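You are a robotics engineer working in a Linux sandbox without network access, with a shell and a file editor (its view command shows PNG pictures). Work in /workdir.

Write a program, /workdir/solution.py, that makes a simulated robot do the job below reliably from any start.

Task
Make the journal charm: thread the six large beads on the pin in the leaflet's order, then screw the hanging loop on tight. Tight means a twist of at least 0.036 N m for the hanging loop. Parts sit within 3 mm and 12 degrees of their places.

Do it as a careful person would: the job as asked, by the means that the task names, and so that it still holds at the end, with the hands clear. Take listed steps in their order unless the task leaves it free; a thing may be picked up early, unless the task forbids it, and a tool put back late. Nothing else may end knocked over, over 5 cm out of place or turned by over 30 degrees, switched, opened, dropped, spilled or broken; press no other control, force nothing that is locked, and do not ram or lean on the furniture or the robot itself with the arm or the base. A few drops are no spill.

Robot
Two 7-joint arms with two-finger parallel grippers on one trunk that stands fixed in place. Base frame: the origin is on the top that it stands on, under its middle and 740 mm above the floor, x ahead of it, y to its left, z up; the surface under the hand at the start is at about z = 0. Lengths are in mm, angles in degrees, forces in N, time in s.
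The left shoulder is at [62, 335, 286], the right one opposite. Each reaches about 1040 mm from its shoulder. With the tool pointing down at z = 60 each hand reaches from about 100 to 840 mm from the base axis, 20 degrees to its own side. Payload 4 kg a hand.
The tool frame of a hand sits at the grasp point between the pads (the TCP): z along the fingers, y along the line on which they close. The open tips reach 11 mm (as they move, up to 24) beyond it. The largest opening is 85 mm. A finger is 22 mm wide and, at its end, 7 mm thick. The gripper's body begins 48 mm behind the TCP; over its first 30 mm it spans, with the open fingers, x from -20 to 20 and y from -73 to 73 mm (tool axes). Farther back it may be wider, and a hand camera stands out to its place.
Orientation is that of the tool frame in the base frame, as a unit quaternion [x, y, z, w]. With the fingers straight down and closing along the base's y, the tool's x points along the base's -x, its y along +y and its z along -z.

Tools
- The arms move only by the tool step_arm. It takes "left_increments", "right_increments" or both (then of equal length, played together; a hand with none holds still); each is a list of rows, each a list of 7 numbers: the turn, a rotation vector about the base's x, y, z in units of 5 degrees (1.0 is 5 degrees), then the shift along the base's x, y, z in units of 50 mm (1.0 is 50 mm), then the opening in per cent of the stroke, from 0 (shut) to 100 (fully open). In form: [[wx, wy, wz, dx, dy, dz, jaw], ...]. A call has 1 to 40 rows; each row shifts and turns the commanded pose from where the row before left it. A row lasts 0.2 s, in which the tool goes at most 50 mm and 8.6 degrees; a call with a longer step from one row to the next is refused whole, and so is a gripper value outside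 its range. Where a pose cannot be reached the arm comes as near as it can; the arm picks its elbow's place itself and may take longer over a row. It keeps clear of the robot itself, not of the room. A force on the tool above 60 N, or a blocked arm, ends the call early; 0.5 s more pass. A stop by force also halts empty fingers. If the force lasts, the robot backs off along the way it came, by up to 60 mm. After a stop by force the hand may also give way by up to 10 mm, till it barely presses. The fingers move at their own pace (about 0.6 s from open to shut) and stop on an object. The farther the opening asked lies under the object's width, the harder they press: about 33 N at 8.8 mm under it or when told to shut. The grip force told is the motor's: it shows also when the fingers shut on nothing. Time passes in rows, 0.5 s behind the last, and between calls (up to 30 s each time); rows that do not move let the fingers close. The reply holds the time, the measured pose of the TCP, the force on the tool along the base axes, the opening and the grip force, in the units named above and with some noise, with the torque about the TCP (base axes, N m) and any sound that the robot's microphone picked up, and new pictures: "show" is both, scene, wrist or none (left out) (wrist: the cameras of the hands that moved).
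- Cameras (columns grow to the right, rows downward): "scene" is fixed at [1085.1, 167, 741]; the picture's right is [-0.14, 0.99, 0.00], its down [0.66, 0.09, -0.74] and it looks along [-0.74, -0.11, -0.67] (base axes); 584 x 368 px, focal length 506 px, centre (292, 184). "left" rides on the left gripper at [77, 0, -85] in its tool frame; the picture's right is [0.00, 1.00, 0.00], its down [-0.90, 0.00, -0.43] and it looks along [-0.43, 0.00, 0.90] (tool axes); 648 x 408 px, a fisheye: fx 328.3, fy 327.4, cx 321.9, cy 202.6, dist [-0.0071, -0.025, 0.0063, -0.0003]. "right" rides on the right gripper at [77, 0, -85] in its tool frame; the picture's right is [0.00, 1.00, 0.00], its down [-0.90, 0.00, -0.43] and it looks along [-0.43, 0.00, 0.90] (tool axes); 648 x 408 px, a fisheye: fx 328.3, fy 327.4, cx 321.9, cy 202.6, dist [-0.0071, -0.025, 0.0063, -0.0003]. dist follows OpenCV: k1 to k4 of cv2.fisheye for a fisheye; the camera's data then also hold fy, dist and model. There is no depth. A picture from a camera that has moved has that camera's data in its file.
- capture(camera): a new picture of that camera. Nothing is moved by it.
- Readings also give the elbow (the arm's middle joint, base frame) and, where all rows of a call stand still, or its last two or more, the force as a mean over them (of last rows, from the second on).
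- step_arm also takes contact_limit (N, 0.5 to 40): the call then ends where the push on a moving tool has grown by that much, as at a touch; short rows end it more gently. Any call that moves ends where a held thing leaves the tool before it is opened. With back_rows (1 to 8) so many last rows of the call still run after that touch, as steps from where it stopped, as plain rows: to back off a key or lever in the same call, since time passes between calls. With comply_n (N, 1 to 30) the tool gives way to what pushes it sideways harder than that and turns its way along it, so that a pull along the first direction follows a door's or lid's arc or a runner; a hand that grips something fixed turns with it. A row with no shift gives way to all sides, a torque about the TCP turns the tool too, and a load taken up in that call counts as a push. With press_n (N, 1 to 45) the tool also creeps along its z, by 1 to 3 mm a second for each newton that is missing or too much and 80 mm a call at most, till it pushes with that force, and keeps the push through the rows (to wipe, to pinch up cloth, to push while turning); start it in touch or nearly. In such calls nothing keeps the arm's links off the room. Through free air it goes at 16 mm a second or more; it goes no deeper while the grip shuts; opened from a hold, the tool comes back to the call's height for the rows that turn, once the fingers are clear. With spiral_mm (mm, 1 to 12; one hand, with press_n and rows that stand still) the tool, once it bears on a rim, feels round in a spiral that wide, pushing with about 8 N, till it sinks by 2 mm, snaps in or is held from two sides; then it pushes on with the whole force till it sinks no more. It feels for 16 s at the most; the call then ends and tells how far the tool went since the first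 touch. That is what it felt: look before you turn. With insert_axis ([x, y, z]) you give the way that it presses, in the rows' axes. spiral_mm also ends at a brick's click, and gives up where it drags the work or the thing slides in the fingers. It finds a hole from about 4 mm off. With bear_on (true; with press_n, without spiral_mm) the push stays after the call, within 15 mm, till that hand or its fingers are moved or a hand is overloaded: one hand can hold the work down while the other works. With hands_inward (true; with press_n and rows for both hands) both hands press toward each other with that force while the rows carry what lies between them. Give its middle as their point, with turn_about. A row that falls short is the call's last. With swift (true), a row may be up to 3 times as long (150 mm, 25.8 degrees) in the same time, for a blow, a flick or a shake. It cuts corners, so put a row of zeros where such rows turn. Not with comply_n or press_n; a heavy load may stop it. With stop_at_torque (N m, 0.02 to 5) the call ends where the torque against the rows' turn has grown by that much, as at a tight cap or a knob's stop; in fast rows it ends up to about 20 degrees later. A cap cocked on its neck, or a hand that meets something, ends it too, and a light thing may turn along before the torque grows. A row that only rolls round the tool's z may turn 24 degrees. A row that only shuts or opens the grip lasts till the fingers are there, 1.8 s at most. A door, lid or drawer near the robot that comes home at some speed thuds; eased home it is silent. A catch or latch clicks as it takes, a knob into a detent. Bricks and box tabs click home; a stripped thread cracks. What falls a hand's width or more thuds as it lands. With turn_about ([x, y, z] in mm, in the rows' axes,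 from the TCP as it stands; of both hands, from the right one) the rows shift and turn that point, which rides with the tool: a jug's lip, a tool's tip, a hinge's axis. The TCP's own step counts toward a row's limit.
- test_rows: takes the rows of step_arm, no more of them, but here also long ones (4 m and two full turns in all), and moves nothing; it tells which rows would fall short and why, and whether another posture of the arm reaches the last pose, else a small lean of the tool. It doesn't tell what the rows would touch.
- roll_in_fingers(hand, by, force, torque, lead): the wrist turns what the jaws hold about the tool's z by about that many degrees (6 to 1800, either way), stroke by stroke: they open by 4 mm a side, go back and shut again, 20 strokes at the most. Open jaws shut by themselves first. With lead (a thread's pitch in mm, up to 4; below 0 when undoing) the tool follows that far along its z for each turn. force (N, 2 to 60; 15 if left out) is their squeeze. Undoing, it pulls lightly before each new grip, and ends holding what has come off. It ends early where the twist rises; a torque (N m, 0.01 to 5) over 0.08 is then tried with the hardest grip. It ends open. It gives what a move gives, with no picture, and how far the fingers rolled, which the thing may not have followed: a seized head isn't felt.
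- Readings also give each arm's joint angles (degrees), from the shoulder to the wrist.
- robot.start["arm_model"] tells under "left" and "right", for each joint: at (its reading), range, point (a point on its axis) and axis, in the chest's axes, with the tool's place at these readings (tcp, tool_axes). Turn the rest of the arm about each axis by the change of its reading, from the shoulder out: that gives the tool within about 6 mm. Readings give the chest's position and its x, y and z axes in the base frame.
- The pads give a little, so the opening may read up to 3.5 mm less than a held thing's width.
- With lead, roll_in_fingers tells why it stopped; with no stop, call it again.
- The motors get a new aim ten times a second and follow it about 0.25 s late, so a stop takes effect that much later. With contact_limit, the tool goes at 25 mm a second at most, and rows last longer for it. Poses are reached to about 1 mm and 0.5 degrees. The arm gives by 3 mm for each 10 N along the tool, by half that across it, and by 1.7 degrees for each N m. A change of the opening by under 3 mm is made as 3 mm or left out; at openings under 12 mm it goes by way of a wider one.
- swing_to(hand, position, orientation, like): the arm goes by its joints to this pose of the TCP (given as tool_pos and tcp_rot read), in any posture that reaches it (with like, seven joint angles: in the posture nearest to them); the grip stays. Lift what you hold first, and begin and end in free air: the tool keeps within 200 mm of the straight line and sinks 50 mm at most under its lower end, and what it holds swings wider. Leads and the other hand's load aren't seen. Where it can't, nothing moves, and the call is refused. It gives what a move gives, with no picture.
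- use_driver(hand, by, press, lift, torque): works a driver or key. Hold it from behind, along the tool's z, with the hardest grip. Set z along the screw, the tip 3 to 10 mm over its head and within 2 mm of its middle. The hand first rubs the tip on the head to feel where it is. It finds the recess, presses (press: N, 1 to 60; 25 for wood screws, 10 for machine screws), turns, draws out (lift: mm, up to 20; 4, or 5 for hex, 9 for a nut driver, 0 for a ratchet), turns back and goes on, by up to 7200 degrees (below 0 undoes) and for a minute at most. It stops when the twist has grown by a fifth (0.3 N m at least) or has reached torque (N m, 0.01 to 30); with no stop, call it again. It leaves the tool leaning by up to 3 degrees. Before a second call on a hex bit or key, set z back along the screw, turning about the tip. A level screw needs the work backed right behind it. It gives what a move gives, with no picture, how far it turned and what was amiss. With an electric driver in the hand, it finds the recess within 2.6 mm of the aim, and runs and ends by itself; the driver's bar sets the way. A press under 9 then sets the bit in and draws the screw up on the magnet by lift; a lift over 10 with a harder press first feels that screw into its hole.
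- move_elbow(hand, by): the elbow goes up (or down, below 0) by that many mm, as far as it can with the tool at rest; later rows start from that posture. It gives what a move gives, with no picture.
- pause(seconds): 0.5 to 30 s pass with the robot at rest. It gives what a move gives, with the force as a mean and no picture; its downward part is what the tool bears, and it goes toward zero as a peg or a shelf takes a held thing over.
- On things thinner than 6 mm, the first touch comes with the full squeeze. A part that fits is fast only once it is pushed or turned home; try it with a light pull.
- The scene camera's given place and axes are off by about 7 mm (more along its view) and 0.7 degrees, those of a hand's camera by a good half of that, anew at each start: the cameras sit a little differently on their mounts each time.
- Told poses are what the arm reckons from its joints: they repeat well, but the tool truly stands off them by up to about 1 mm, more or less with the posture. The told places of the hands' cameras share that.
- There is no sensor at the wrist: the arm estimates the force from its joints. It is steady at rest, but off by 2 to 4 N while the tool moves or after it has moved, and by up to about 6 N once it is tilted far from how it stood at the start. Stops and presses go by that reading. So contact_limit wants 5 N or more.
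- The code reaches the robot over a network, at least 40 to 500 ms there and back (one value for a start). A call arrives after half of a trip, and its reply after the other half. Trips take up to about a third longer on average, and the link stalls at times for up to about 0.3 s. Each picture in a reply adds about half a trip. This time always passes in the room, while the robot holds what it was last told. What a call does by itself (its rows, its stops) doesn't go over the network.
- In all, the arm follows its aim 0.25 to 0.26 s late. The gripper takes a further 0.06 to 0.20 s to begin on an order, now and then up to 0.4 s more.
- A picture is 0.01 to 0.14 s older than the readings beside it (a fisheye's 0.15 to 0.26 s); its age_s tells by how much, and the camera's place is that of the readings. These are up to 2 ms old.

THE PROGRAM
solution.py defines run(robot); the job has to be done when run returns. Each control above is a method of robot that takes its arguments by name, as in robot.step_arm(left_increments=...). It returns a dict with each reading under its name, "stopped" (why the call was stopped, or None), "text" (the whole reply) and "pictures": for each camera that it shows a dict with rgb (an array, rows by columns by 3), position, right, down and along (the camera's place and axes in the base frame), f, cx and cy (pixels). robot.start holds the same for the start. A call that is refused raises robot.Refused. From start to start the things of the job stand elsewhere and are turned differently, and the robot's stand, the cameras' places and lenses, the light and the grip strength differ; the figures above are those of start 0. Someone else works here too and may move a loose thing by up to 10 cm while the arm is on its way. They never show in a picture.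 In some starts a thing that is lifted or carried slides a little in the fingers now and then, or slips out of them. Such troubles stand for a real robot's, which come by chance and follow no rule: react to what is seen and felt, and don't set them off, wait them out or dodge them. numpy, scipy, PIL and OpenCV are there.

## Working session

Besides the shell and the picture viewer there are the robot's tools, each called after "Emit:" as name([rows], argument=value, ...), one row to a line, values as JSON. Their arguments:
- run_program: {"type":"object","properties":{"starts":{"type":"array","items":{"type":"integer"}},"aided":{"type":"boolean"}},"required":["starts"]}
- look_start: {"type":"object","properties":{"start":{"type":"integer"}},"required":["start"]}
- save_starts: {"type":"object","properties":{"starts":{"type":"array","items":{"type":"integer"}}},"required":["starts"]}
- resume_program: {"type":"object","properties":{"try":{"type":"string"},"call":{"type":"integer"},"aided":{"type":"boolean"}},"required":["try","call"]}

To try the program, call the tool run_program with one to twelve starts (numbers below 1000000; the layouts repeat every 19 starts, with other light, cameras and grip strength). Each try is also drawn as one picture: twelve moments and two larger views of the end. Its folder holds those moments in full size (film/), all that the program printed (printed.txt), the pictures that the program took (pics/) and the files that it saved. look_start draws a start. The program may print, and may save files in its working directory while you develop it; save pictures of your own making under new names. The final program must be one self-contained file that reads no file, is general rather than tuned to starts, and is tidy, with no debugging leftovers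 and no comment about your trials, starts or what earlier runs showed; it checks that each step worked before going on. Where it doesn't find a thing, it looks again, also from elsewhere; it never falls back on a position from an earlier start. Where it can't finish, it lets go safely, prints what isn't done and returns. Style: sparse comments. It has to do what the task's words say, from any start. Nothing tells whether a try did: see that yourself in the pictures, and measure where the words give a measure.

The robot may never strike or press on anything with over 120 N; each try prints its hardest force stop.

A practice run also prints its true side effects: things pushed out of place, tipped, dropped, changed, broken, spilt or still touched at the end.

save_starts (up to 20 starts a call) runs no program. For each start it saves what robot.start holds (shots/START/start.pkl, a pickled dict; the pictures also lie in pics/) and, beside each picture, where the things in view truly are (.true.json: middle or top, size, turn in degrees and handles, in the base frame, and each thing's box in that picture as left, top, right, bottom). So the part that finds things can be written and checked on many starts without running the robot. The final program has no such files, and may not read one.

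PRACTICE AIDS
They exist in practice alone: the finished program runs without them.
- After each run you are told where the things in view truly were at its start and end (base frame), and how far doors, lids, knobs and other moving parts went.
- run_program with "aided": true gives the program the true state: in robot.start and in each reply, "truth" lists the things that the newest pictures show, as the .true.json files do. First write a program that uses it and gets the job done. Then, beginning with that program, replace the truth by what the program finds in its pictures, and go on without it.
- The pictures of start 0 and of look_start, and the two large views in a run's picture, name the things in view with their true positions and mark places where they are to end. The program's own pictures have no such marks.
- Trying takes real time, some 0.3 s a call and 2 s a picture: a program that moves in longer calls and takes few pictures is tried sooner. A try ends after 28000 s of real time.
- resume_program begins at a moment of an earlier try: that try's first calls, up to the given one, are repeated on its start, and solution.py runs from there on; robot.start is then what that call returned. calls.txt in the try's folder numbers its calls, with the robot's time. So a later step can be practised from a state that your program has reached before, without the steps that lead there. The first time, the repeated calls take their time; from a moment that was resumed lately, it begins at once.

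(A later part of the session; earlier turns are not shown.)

View /workdir/runs/035_start241/film.png

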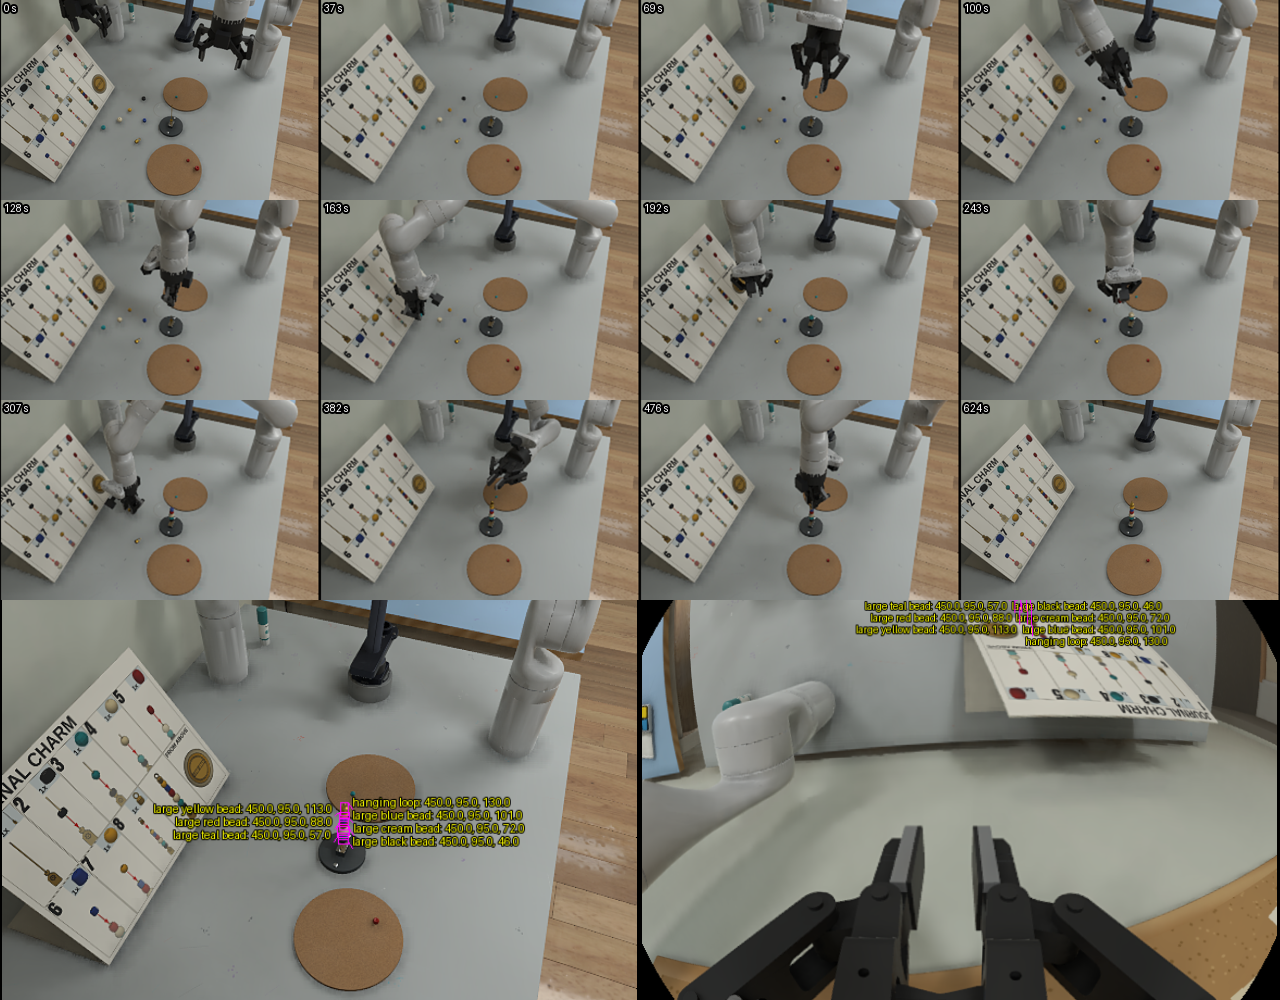

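Emit:
run_program(starts=[247,248,249,250,251,252,253,257,260,276,279,283])

```text
start 247: the program ran to its end; ended at 639 s after 220 calls; force stops 0; side effects: none; picture: runs/036_start247/film.png
truly, at the start (base frame, mm): large black bead middle [470.0, 165.0, 5.0], turned 42.0 degrees; large teal bead middle [593.0, 248.0, 7.0], turned -166.0 degrees; large cream bead middle [428.0, -99.0, 8.0], turned 104.0 degrees; large red bead middle [559.0, -6.0, 8.0], turned -151.0 degrees; large blue bead middle [383.0, 174.0, 12.0], turned 34.0 degrees; large yellow bead middle [473.0, -46.0, 6.0], turned -123.0 degrees; hanging loop middle [539.0, -65.0, 6.0], turned 53.0 degrees; leaflet middle [458.0, -335.0, 133.0], turned -180.0 degrees; charm pin middle [500.0, 45.0, 67.0], turned 180.0 degrees; small teal bead middle [396.0, 99.0, 11.0], turned -146.0 degrees; cork coaster middle [353.0, 101.0, 3.0], turned -146.0 degrees
truly, at the end (base frame, mm): large black bead middle [500.0, 45.0, 46.0], turned 31.0 degrees; large teal bead middle [500.0, 45.0, 57.0], turned 162.0 degrees; large cream bead middle [500.0, 45.0, 72.0], turned 118.0 degrees; large red bead middle [500.0, 45.0, 88.0], turned -148.0 degrees; large blue bead middle [500.0, 45.0, 101.0], turned 33.0 degrees; large yellow bead middle [500.0, 45.0, 113.0], turned -117.0 degrees; hanging loop middle [500.0, 45.0, 130.0], turned -17.0 degrees
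order: black bead, teal bead, cream bead, red bead, blue bead, yellow bead
black bead is on the pin
  the teal bead has moved
teal bead is on the pin
cream bead is on the pin
red bead is on the pin
blue bead is on the pin
yellow bead is on the pin
hanging loop is on the pin
hanging loop is tight

start 248: the program ran to its end; ended at 646 s after 217 calls; force stops 0; side effects: none; picture: runs/036_start248/film.png
truly, at the start (base frame, mm): large black bead middle [724.0, 95.0, 11.0], turned -85.0 degrees; large teal bead middle [285.0, 125.0, 13.0], turned 97.0 degrees; large cream bead middle [483.0, -95.0, 8.0], turned -49.0 degrees; large red bead middle [492.0, -47.0, 8.0], turned 105.0 degrees; large blue bead middle [547.0, 177.0, 6.0], turned 148.0 degrees; large yellow bead middle [632.0, 10.0, 12.0], turned 70.0 degrees; hanging loop middle [639.0, -55.0, 11.0], turned 155.0 degrees; charm pin middle [500.0, 45.0, 67.0], turned 180.0 degrees; leaflet middle [609.0, -303.0, 133.0], turned 177.0 degrees; small teal bead middle [359.0, 74.0, 11.0], turned 164.0 degrees; cork coaster middle [332.0, 108.0, 3.0], turned 164.0 degrees; cork coaster middle [697.0, 21.0, 3.0], turned -174.0 degrees
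truly, at the end (base frame, mm): large black bead middle [500.0, 45.0, 46.0], turned -101.0 degrees; large teal bead middle [500.0, 45.0, 57.0], turned 109.0 degrees; large cream bead middle [500.0, 45.0, 72.0], turned -33.0 degrees; large red bead middle [500.0, 45.0, 88.0], turned 122.0 degrees; large blue bead middle [500.0, 45.0, 101.0], turned 134.0 degrees; large yellow bead middle [500.0, 45.0, 113.0], turned 70.0 degrees; hanging loop middle [500.0, 45.0, 130.0], turned 124.0 degrees
order: black bead, teal bead, cream bead, red bead, blue bead, yellow bead
black bead is on the pin
teal bead is on the pin
cream bead is on the pin
red bead is on the pin
blue bead is on the pin
yellow bead is on the pin
hanging loop is on the pin
hanging loop is tight

start 249: the program ran to its end; ended at 613 s after 218 calls; force stops 0; side effects: none; picture: runs/036_start249/film.png
truly, at the start (base frame, mm): large black bead middle [279.0, -89.0, 5.0], turned -106.0 degrees; large teal bead middle [271.0, 71.0, 13.0], turned -123.0 degrees; large cream bead middle [569.0, 123.0, 8.0], turned 126.0 degrees; large red bead middle [552.0, -56.0, 8.0], turned 161.0 degrees; large blue bead middle [516.0, 160.0, 6.0], turned -127.0 degrees; large yellow bead middle [521.0, -17.0, 6.0], turned -177.0 degrees; hanging loop middle [586.0, 182.0, 6.0], turned 124.0 degrees; charm pin middle [500.0, 45.0, 67.0], turned 180.0 degrees; cork coaster middle [326.0, 83.0, 3.0], turned -164.0 degrees; leaflet middle [575.0, -314.0, 133.0], turned 168.0 degrees
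truly, at the end (base frame, mm): large black bead middle [500.0, 45.0, 46.0], turned -97.0 degrees; large teal bead middle [500.0, 45.0, 57.0], turned -98.0 degrees; large cream bead middle [500.0, 45.0, 72.0], turned 109.0 degrees; large red bead middle [500.0, 45.0, 88.0], turned 158.0 degrees; large blue bead middle [500.0, 45.0, 101.0], turned -143.0 degrees; large yellow bead middle [500.0, 45.0, 113.0], turned -180.0 degrees; hanging loop middle [500.0, 45.0, 130.0], turned -20.0 degrees
order: black bead, teal bead, cream bead, red bead, blue bead, yellow bead
black bead is on the pin
teal bead is on the pin
cream bead is on the pin
red bead is on the pin
blue bead is on the pin
yellow bead is on the pin
hanging loop is on the pin
hanging loop is tight

start 250: the program ran to its end; ended at 724 s after 249 calls; force stops 0; side effects: none; picture: runs/036_start250/film.png
truly, at the start (base frame, mm): large black bead middle [443.0, 162.0, 8.0], turned 93.0 degrees; large teal bead middle [547.0, -75.0, 7.0], turned -160.0 degrees; large cream bead middle [530.0, 137.0, 8.0], turned -150.0 degrees; large red bead middle [798.0, 117.0, 8.0], turned -50.0 degrees; large blue bead middle [487.0, 189.0, 6.0], turned 19.0 degrees; large yellow bead middle [458.0, -82.0, 6.0], turned 173.0 degrees; hanging loop middle [419.0, -17.0, 6.0], turned -70.0 degrees; leaflet middle [434.0, -227.0, 133.0], turned -180.0 degrees; cork coaster middle [348.0, 145.0, 3.0], turned 160.0 degrees; small teal bead middle [373.0, 110.0, 11.0], turned 160.0 degrees; charm pin middle [500.0, 45.0, 67.0], turned 180.0 degrees
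truly, at the end (base frame, mm): large black bead middle [500.0, 45.0, 46.0], turned -23.0 degrees; large teal bead middle [500.0, 45.0, 57.0], turned -136.0 degrees; large cream bead middle [500.0, 45.0, 72.0], turned -150.0 degrees; large red bead middle [500.0, 45.0, 88.0], turned 159.0 degrees; large blue bead middle [500.0, 45.0, 101.0], turned 10.0 degrees; large yellow bead middle [500.0, 45.0, 113.0], turned -179.0 degrees; hanging loop middle [500.0, 45.0, 130.0], turned -25.0 degrees
order: black bead, teal bead, cream bead, red bead, blue bead, yellow bead
black bead is on the pin
  the teal bead has moved
teal bead is on the pin
cream bead is on the pin
red bead is on the pin
blue bead is on the pin
yellow bead is on the pin
hanging loop is on the pin
hanging loop is tight

start 251: the program ran to its end; ended at 625 s after 219 calls; force stops 0; side effects: none; picture: runs/036_start251/film.png
truly, at the start (base frame, mm): large black bead middle [478.0, -99.0, 5.0], turned 7.0 degrees; large teal bead middle [519.0, -47.0, 7.0], turned 84.0 degrees; large cream bead middle [265.0, -109.0, 8.0], turned -129.0 degrees; large red bead middle [489.0, 194.0, 8.0], turned -119.0 degrees; large blue bead middle [522.0, 154.0, 6.0], turned 26.0 degrees; large yellow bead middle [576.0, 4.0, 6.0], turned -166.0 degrees; hanging loop middle [711.0, 105.0, 12.0], turned -137.0 degrees; leaflet middle [505.0, -331.0, 133.0], turned 175.0 degrees; charm pin middle [500.0, 45.0, 67.0], turned 180.0 degrees; small teal bead middle [370.0, 20.0, 11.0], turned 180.0 degrees; cork coaster middle [335.0, 45.0, 3.0], turned 180.0 degrees; small red bead middle [617.0, 141.0, 11.0], turned -174.0 degrees; cork coaster middle [660.0, 115.0, 3.0], turned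 -174.0 degrees
truly, at the end (base frame, mm): large black bead middle [500.0, 45.0, 46.0], turned 27.0 degrees; large teal bead middle [500.0, 45.0, 57.0], turned 85.0 degrees; large cream bead middle [500.0, 45.0, 72.0], turned -97.0 degrees; large red bead middle [500.0, 45.0, 88.0], turned -133.0 degrees; large blue bead middle [500.0, 45.0, 101.0], turned 13.0 degrees; large yellow bead middle [500.0, 45.0, 113.0], turned -165.0 degrees; hanging loop middle [500.0, 45.0, 130.0], turned -29.0 degrees
order: black bead, teal bead, cream bead, red bead, blue bead, yellow bead
black bead is on the pin
teal bead is on the pin
cream bead is on the pin
red bead is on the pin
blue bead is on the pin
yellow bead is on the pin
hanging loop is on the pin
hanging loop is tight

start 252: the program ran to its end; ended at 695 s after 226 calls; force stops 0; side effects: none; picture: runs/036_start252/film.png
truly, at the start (base frame, mm): large black bead middle [188.0, -124.0, 11.0], turned 148.0 degrees; large teal bead middle [58.0, 150.0, 7.0], turned 30.0 degrees; large cream bead middle [305.0, -217.0, 8.0], turned 65.0 degrees; large red bead middle [366.0, 196.0, 8.0], turned 105.0 degrees; large blue bead middle [414.0, -84.0, 6.0], turned -63.0 degrees; large yellow bead middle [4.0, 211.0, 6.0], turned -125.0 degrees; hanging loop middle [346.0, 294.0, 6.0], turned 110.0 degrees; leaflet middle [593.0, -14.0, 133.0], turned -84.0 degrees; glue stick middle [600.0, -430.0, 49.0], turned -90.0 degrees; charm pin middle [205.0, 100.0, 67.0], turned -90.0 degrees; cork coaster middle [205.0, 265.0, 3.0], turned -90.0 degrees; small red bead middle [175.0, 225.0, 11.0], turned -90.0 degrees; small teal bead middle [178.0, -40.0, 11.0], turned -88.0 degrees
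truly, at the end (base frame, mm): large black bead middle [205.0, 100.0, 46.0], turned 162.0 degrees; large teal bead middle [205.0, 100.0, 57.0], turned 13.0 degrees; large cream bead middle [205.0, 100.0, 72.0], turned 71.0 degrees; large red bead middle [205.0, 100.0, 88.0], turned 72.0 degrees; large blue bead middle [205.0, 100.0, 101.0], turned -79.0 degrees; large yellow bead middle [205.0, 100.0, 113.0], turned -163.0 degrees; hanging loop middle [205.0, 100.0, 130.0], turned 161.0 degrees
order: black bead, teal bead, cream bead, red bead, blue bead, yellow bead
black bead is on the pin
teal bead is on the pin
cream bead is on the pin
red bead is on the pin
blue bead is on the pin
yellow bead is on the pin
hanging loop is on the pin
hanging loop is tight

start 253: the program ran to its end; ended at 646 s after 231 calls; force stops 0; side effects: none; picture: runs/036_start253/film.png
truly, at the start (base frame, mm): large black bead middle [178.0, -280.0, 11.0], turned 43.0 degrees; large teal bead middle [269.0, -140.0, 7.0], turned 140.0 degrees; large cream bead middle [411.0, -162.0, 8.0], turned 44.0 degrees; large red bead middle [149.0, -28.0, 8.0], turned -118.0 degrees; large blue bead middle [331.0, -32.0, 6.0], turned -116.0 degrees; large yellow bead middle [378.0, 49.0, 6.0], turned 78.0 degrees; hanging loop middle [325.0, -86.0, 6.0], turned 142.0 degrees; leaflet middle [631.0, 72.0, 133.0], turned -94.0 degrees; charm pin middle [255.0, -50.0, 67.0], turned -90.0 degrees; glue stick middle [650.0, -580.0, 49.0], turned -90.0 degrees; small teal bead middle [295.0, -239.0, 11.0], turned -114.0 degrees; cork coaster middle [258.0, -260.0, 3.0], turned -114.0 degrees; small red bead middle [225.0, 75.0, 11.0], turned -90.0 degrees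; cork coaster middle [255.0, 115.0, 3.0], turned -90.0 degrees
truly, at the end (base frame, mm): large black bead middle [255.0, -50.0, 46.0], turned 55.0 degrees; large teal bead middle [255.0, -50.0, 57.0], turned 139.0 degrees; large cream bead middle [255.0, -50.0, 72.0], turned 32.0 degrees; large red bead middle [255.0, -50.0, 88.0], turned -103.0 degrees; large blue bead middle [255.0, -50.0, 101.0], turned -134.0 degrees; large yellow bead middle [255.0, -50.0, 113.0], turned 46.0 degrees; hanging loop middle [255.0, -50.0, 130.0], turned -105.0 degrees
order: black bead, teal bead, cream bead, red bead, blue bead, yellow bead
black bead is on the pin
  the teal bead has moved
teal bead is on the pin
cream bead is on the pin
red bead is on the pin
blue bead is on the pin
yellow bead is on the pin
hanging loop is on the pin
hanging loop is tight

start 257: the program ran to its end; ended at 768 s after 312 calls; force stops 0; side effects: none; picture: runs/036_start257/film.png
truly, at the start (base frame, mm): large black bead middle [472.0, 137.0, 5.0], turned -47.0 degrees; large teal bead middle [517.0, 153.0, 13.0], turned 33.0 degrees; large cream bead middle [566.0, 29.0, 8.0], turned -50.0 degrees; large red bead middle [559.0, -14.0, 8.0], turned -27.0 degrees; large blue bead middle [523.0, -119.0, 6.0], turned -169.0 degrees; large yellow bead middle [362.0, -75.0, 6.0], turned -171.0 degrees; hanging loop middle [709.0, -97.0, 6.0], turned -142.0 degrees; leaflet middle [468.0, -297.0, 133.0], turned 177.0 degrees; charm pin middle [500.0, 45.0, 67.0], turned 180.0 degrees; small red bead middle [559.0, 193.0, 11.0], turned 177.0 degrees; small teal bead middle [370.0, 20.0, 11.0], turned -180.0 degrees; cork coaster middle [335.0, 45.0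, 3.0], turned -180.0 degrees; cork coaster middle [597.0, 160.0, 3.0], turned 177.0 degrees
truly, at the end (base frame, mm): large black bead middle [500.0, 45.0, 46.0], turned -43.0 degrees; large teal bead middle [500.0, 45.0, 57.0], turned -12.0 degrees; large cream bead middle [500.0, 45.0, 72.0], turned -47.0 degrees; large red bead middle [500.0, 45.0, 88.0], turned -28.0 degrees; large blue bead middle [500.0, 45.0, 101.0], turned -154.0 degrees; large yellow bead middle [500.0, 45.0, 113.0], turned -158.0 degrees; hanging loop middle [500.0, 45.0, 130.0], turned 23.0 degrees
order: black bead, teal bead, cream bead, red bead, blue bead, yellow bead
black bead is on the pin
  the hole of the teal bead was not found
teal bead is on the pin
  the cream bead has moved
cream bead is on the pin
red bead is on the pin
blue bead is on the pin
yellow bead is on the pin
hanging loop is on the pin
hanging loop is tight

start 260: the program ran to its end; ended at 678 s after 223 calls; force stops 0; side effects: none; picture: runs/036_start260/film.png
truly, at the start (base frame, mm): large black bead middle [367.0, -46.0, 5.0], turned -129.0 degrees; large teal bead middle [542.0, -125.0, 7.0], turned 168.0 degrees; large cream bead middle [492.0, -86.0, 8.0], turned -147.0 degrees; large red bead middle [576.0, 226.0, 14.0], turned -116.0 degrees; large blue bead middle [461.0, -2.0, 6.0], turned -84.0 degrees; large yellow bead middle [437.0, -72.0, 6.0], turned 113.0 degrees; hanging loop middle [546.0, 10.0, 6.0], turned -113.0 degrees; charm pin middle [450.0, 95.0, 67.0], turned 180.0 degrees; leaflet middle [565.0, -268.0, 133.0], turned -179.0 degrees; small red bead middle [559.0, 191.0, 11.0], turned 175.0 degrees; small teal bead middle [320.0, 70.0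, 11.0], turned 180.0 degrees; cork coaster middle [285.0, 95.0, 3.0], turned 180.0 degrees; cork coaster middle [597.0, 158.0, 3.0], turned 175.0 degrees
truly, at the end (base frame, mm): large black bead middle [450.0, 95.0, 46.0], turned -116.0 degrees; large teal bead middle [450.0, 95.0, 57.0], turned -177.0 degrees; large cream bead middle [450.0, 95.0, 72.0], turned -131.0 degrees; large red bead middle [450.0, 95.0, 88.0], turned -132.0 degrees; large blue bead middle [450.0, 95.0, 101.0], turned -68.0 degrees; large yellow bead middle [450.0, 95.0, 113.0], turned 125.0 degrees; hanging loop middle [450.0, 95.0, 130.0], turned 32.0 degrees
order: black bead, teal bead, cream bead, red bead, blue bead, yellow bead
black bead is on the pin
teal bead is on the pin
cream bead is on the pin
red bead is on the pin
blue bead is on the pin
yellow bead is on the pin
hanging loop is on the pin
hanging loop is tight

start 276: the program ran to its end; ended at 663 s after 224 calls; force stops 0; side effects: none; picture: runs/036_start276/film.png
truly, at the start (base frame, mm): large black bead middle [472.0, 137.0, 5.0], turned -47.0 degrees; large teal bead middle [517.0, 153.0, 13.0], turned 33.0 degrees; large cream bead middle [566.0, 29.0, 8.0], turned -50.0 degrees; large red bead middle [559.0, -14.0, 8.0], turned -27.0 degrees; large blue bead middle [523.0, -119.0, 6.0], turned -169.0 degrees; large yellow bead middle [362.0, -75.0, 6.0], turned -171.0 degrees; hanging loop middle [709.0, -97.0, 6.0], turned -142.0 degrees; leaflet middle [468.0, -297.0, 133.0], turned 177.0 degrees; charm pin middle [500.0, 45.0, 67.0], turned 180.0 degrees; small teal bead middle [370.0, 20.0, 11.0], turned -180.0 degrees; small red bead middle [559.0, 193.0, 11.0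], turned 177.0 degrees; cork coaster middle [335.0, 45.0, 3.0], turned -180.0 degrees; cork coaster middle [597.0, 160.0, 3.0], turned 177.0 degrees
truly, at the end (base frame, mm): large black bead middle [500.0, 45.0, 46.0], turned -41.0 degrees; large teal bead middle [500.0, 45.0, 57.0], turned 15.0 degrees; large cream bead middle [500.0, 45.0, 72.0], turned -59.0 degrees; large red bead middle [500.0, 45.0, 88.0], turned -25.0 degrees; large blue bead middle [500.0, 45.0, 101.0], turned -161.0 degrees; large yellow bead middle [500.0, 45.0, 113.0], turned -142.0 degrees; hanging loop middle [500.0, 45.0, 130.0], turned 15.0 degrees
order: black bead, teal bead, cream bead, red bead, blue bead, yellow bead
black bead is on the pin
teal bead is on the pin
cream bead is on the pin
red bead is on the pin
blue bead is on the pin
  the yellow bead has moved
yellow bead is on the pin
hanging loop is on the pin
hanging loop is tight

start 279: the program ran to its end; ended at 694 s after 221 calls; force stops 0; side effects: none; picture: runs/036_start279/film.png
truly, at the start (base frame, mm): large black bead middle [367.0, -46.0, 5.0], turned -129.0 degrees; large teal bead middle [542.0, -125.0, 7.0], turned 168.0 degrees; large cream bead middle [492.0, -86.0, 8.0], turned -147.0 degrees; large red bead middle [576.0, 226.0, 14.0], turned -116.0 degrees; large blue bead middle [461.0, -2.0, 6.0], turned -84.0 degrees; large yellow bead middle [437.0, -72.0, 6.0], turned 113.0 degrees; hanging loop middle [546.0, 10.0, 6.0], turned -113.0 degrees; leaflet middle [565.0, -268.0, 133.0], turned -179.0 degrees; charm pin middle [450.0, 95.0, 67.0], turned 180.0 degrees; small red bead middle [559.0, 191.0, 11.0], turned 175.0 degrees; small teal bead middle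 [320.0, 70.0, 11.0], turned -180.0 degrees; cork coaster middle [285.0, 95.0, 3.0], turned -180.0 degrees; cork coaster middle [597.0, 158.0, 3.0], turned 175.0 degrees
truly, at the end (base frame, mm): large black bead middle [450.0, 95.0, 46.0], turned -116.0 degrees; large teal bead middle [450.0, 95.0, 57.0], turned -176.0 degrees; large cream bead middle [450.0, 95.0, 72.0], turned -131.0 degrees; large red bead middle [450.0, 95.0, 88.0], turned -130.0 degrees; large blue bead middle [450.0, 95.0, 101.0], turned -64.0 degrees; large yellow bead middle [450.0, 95.0, 113.0], turned 125.0 degrees; hanging loop middle [450.0, 95.0, 130.0], turned 26.0 degrees
order: black bead, teal bead, cream bead, red bead, blue bead, yellow bead
black bead is on the pin
teal bead is on the pin
cream bead is on the pin
red bead is on the pin
  the blue bead has moved
blue bead is on the pin
yellow bead is on the pin
hanging loop is on the pin
hanging loop is tight

start 283: the program ran to its end; ended at 658 s after 244 calls; force stops 0; side effects: none; picture: runs/036_start283/film.png
truly, at the start (base frame, mm): large black bead middle [222.0, 181.0, 5.0], turned 95.0 degrees; large teal bead middle [469.0, -92.0, 7.0], turned 123.0 degrees; large cream bead middle [349.0, -92.0, 14.0], turned -177.0 degrees; large red bead middle [485.0, -24.0, 8.0], turned 56.0 degrees; large blue bead middle [361.0, 213.0, 6.0], turned 129.0 degrees; large yellow bead middle [493.0, 140.0, 6.0], turned -93.0 degrees; hanging loop middle [569.0, -122.0, 6.0], turned 15.0 degrees; leaflet middle [536.0, -311.0, 133.0], turned -173.0 degrees; charm pin middle [500.0, 45.0, 67.0], turned 180.0 degrees; small teal bead middle [346.0, -35.0, 11.0], turned -165.0 degrees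; cork coaster middle [305.0, -20.0, 3.0], turned -165.0 degrees; small red bead middle [625.0, 75.0, 11.0], turned 180.0 degrees; cork coaster middle [665.0, 45.0, 3.0], turned 180.0 degrees
truly, at the end (base frame, mm): large black bead middle [500.0, 45.0, 46.0], turned 63.0 degrees; large teal bead middle [500.0, 45.0, 57.0], turned 135.0 degrees; large cream bead middle [500.0, 45.0, 72.0], turned 180.0 degrees; large red bead middle [500.0, 45.0, 88.0], turned 56.0 degrees; large blue bead middle [500.0, 45.0, 101.0], turned 105.0 degrees; large yellow bead middle [500.0, 45.0, 113.0], turned -92.0 degrees; hanging loop middle [500.0, 45.0, 130.0], turned -57.0 degrees
order: black bead, teal bead, cream bead, red bead, blue bead, yellow bead
black bead is on the pin
teal bead is on the pin
cream bead is on the pin
red bead is on the pin
blue bead is on the pin
yellow bead is on the pin
  the hanging loop has moved
hanging loop is on the pin
hanging loop is tight
```

View /workdir/runs/036_start257/film.png

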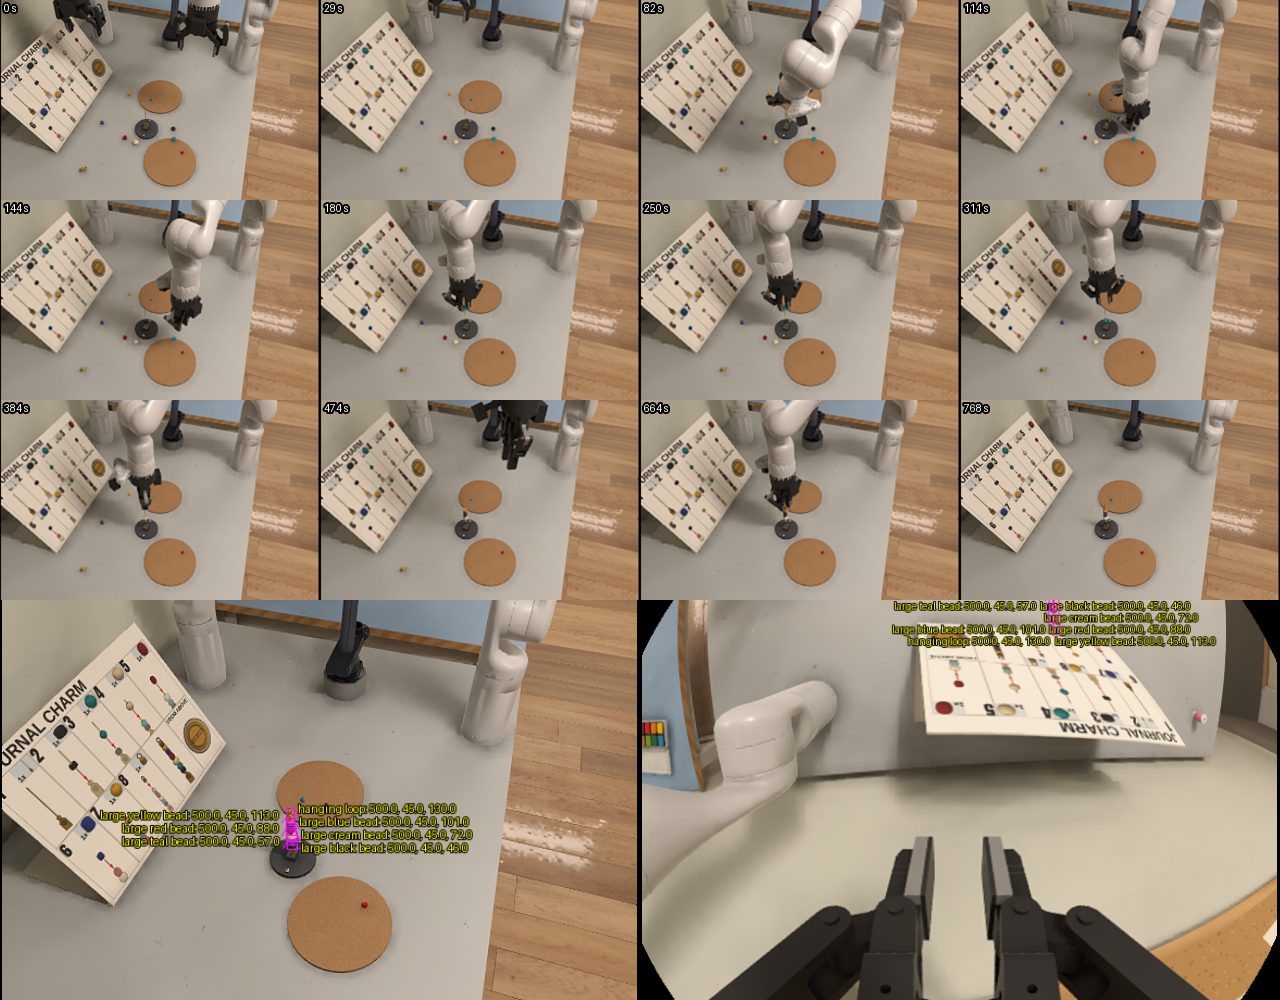

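```bash
cd /workdir; ls runs/036_start257 runs/036_start257/pics | head -120 | tr '\n' ' '; echo; sed -n 60,150p runs/036_start257/calls.txt | awk '{printf "%s:%s:%s ", $1,$2,substr($4,1,5)}'
```

```text
runs/036_start257: calls.txt film film.png pics printed.txt solution.py  runs/036_start257/pics: 000_left.json 000_left.png 000_right.json 000_right.png 000_scene.json 000_scene.png 009_right.json 009_right.png 013_right.json 013_right.png 015_right.json 015_right.png 021_left.json 021_left.png 024_left.json 024_left.png 026_left.json 026_left.png 031_left.json 031_left.png 034_left.json 034_left.png 037_left.json 037_left.png 040_left.json 040_left.png 042_left.json 042_left.png 045_left.json 045_left.png 048_left.json 048_left.png 052_left.json 052_left.png 058_left.json 058_left.png 059_left.json 059_left.png 060_left.json 060_left.png 068_left.json 068_left.png 071_left.json 071_left.png 075_left.json 075_left.png 076_left.json 076_left.png 081_left.json 081_left.png 087_left.json 087_left.png 088_left.json 088_left.png 089_left.json 089_left.png 118_left.json 118_left.png 119_left.json 119_left.png 120_left.json 120_left.png 148_left.json 148_left.png 149_left.json 149_left.png 150_left.json 150_left.png 178_left.json 178_left.png 180_left.json 180_left.png 183_left.json 183_left.png 188_left.json 188_left.png 190_left.json 190_left.png 191_left.json 191_left.png 198_left.json 198_left.png 201_left.json 201_left.png 204_left.json 204_left.png 206_left.json 206_left.png 209_left.json 209_left.png 211_left.json 211_left.png 214_left.json 214_left.png 219_left.json 219_left.png 220_left.json 220_left.png 222_left.json 222_left.png 228_left.json 228_left.png 231_left.json 231_left.png 235_left.json 235_left.png 238_left.json 238_left.png 243_left.json 243_left.png 244_left.json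 
60:151.8:step_ 61:153.3:step_ 62:154.4:step_ 63:155.7:step_ 64:157.4:step_ 65:158.9:swing 66:160.3:swing 67:161.7:step_ 68:163.6:step_ 69:165.0:step_ 70:167.0:step_ 71:170.4:step_ 72:171.2:step_ 73:172.0:step_ 74:175.2:step_ 75:176.0:step_ 76:176.8:step_ 77:180.4:step_ 78:181.3:step_ 79:182.1:step_ 80:184.3:step_ 81:185.1:step_ 82:186.0:step_ 83:188.7:step_ 84:189.5:step_ 85:190.3:step_ 86:192.7:step_ 87:193.5:step_ 88:194.5:step_ 89:196.9:step_ 90:197.7:step_ 91:198.5:step_ 92:199.5:swing 93:200.7:swing 94:202.1:step_ 95:203.9:step_ 96:205.4:step_ 97:207.2:step_ 98:210.7:step_ 99:211.5:step_ 100:212.3:step_ 101:214.7:step_ 102:215.7:step_ 103:216.5:step_ 104:218.8:step_ 105:219.7:step_ 106:220.7:step_ 107:223.1:step_ 108:223.9:step_ 109:224.7:step_ 110:227.0:step_ 111:227.8:step_ 112:228.8:step_ 113:231.0:step_ 114:231.8:step_ 115:232.8:step_ 116:235.5:step_ 117:236.3:step_ 118:237.1:step_ 119:238.2:swing 120:239.3:swing 121:240.7:step_ 122:242.5:step_ 123:244.0:step_ 124:245.8:step_ 125:249.6:step_ 126:250.4:step_ 127:251.2:step_ 128:253.5:step_ 129:254.3:step_ 130:255.3:step_ 131:257.6:step_ 132:258.4:step_ 133:259.4:step_ 134:261.9:step_ 135:262.7:step_ 136:263.8:step_ 137:266.1:step_ 138:266.9:step_ 139:267.8:step_ 140:268.6:step_ 141:270.0:swing 142:272.9:swing 143:273.9:step_ 144:276.0:step_ 145:277.4:step_ 146:278.7:step_ 147:280.1:swing 148:281.1:step_ 149:282.9:swing 150:284.0:step_ 
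```

```bash
cd /workdir; cat > /tmp/c.py <<'E'
import cv2,numpy as np
d='runs/036_start257/pics/'
names=['075','076','081','087','089','120','150','178','180','183','190','206']
ims=[]
for n in names:
    im=cv2.imread(d+n+'_left.png'); c=im[130:330,222:422]
    c=cv2.resize(c,(320,320),interpolation=cv2.INTER_CUBIC); cv2.putText(c,n,(5,20),0,.7,(0,255,255),2); ims.append(c)
cv2.imwrite('tmp_257.png',np.vstack([np.hstack(ims[i:i+4]) for i in (0,4,8)]))
E
python /tmp/c.py
```

```text
(no output)
```

View /workdir/tmp_257.png

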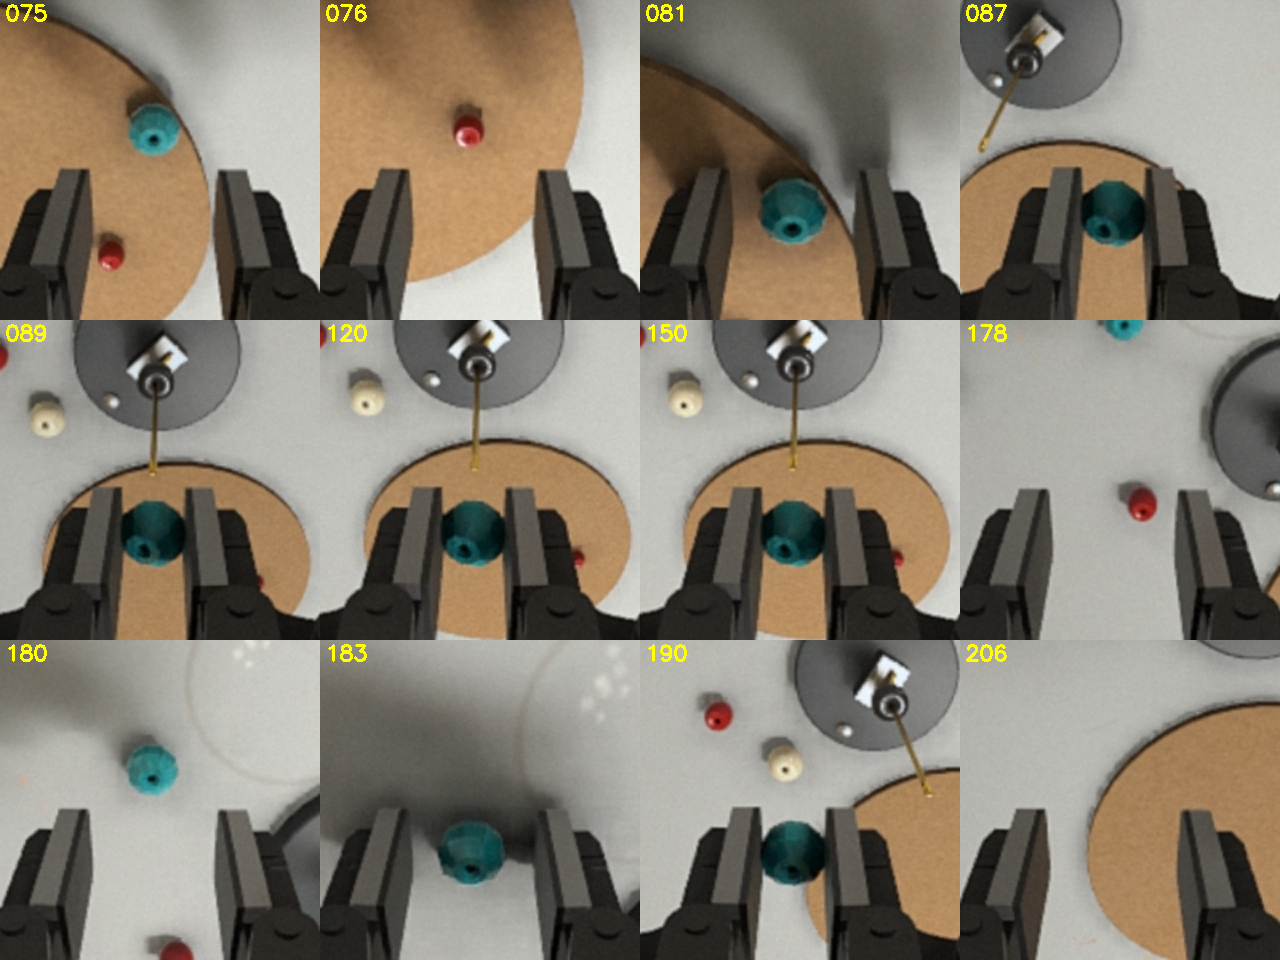

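```bash
cd /workdir; cmp solution.py runs/036_start283/solution.py && cmp solution.py runs/035_start235/solution.py && echo same; grep -nE "open\(|pickle|truth|dbg|imwrite|import " solution.py; awk 'length>120' solution.py | wc -l; python -m pyflakes solution.py 2>&1 | head; grep -h "^  " runs/03[56]_*/printed.txt | sed -E 's/(black|teal|cream|red|blue|yellow) bead|hanging loop/PART/' | sort | uniq -c; grep -c "hanging loop is tight" runs/03[56]_*/printed.txt | grep -c ":1"
```

```text
same
2:import copy
3:import itertools
4:from dataclasses import dataclass, field, replace
5:from functools import cached_property
7:import cv2
8:import numpy as np
9:from scipy.optimize import linear_sum_assignment
10:from scipy.sparse.csgraph import dijkstra
11:from scipy.spatial.transform import Rotation
575:    def open(self):
0
python3.13: No module named pyflakes
     12   the PART has moved
      1   the hole of the PART was not found
24
```

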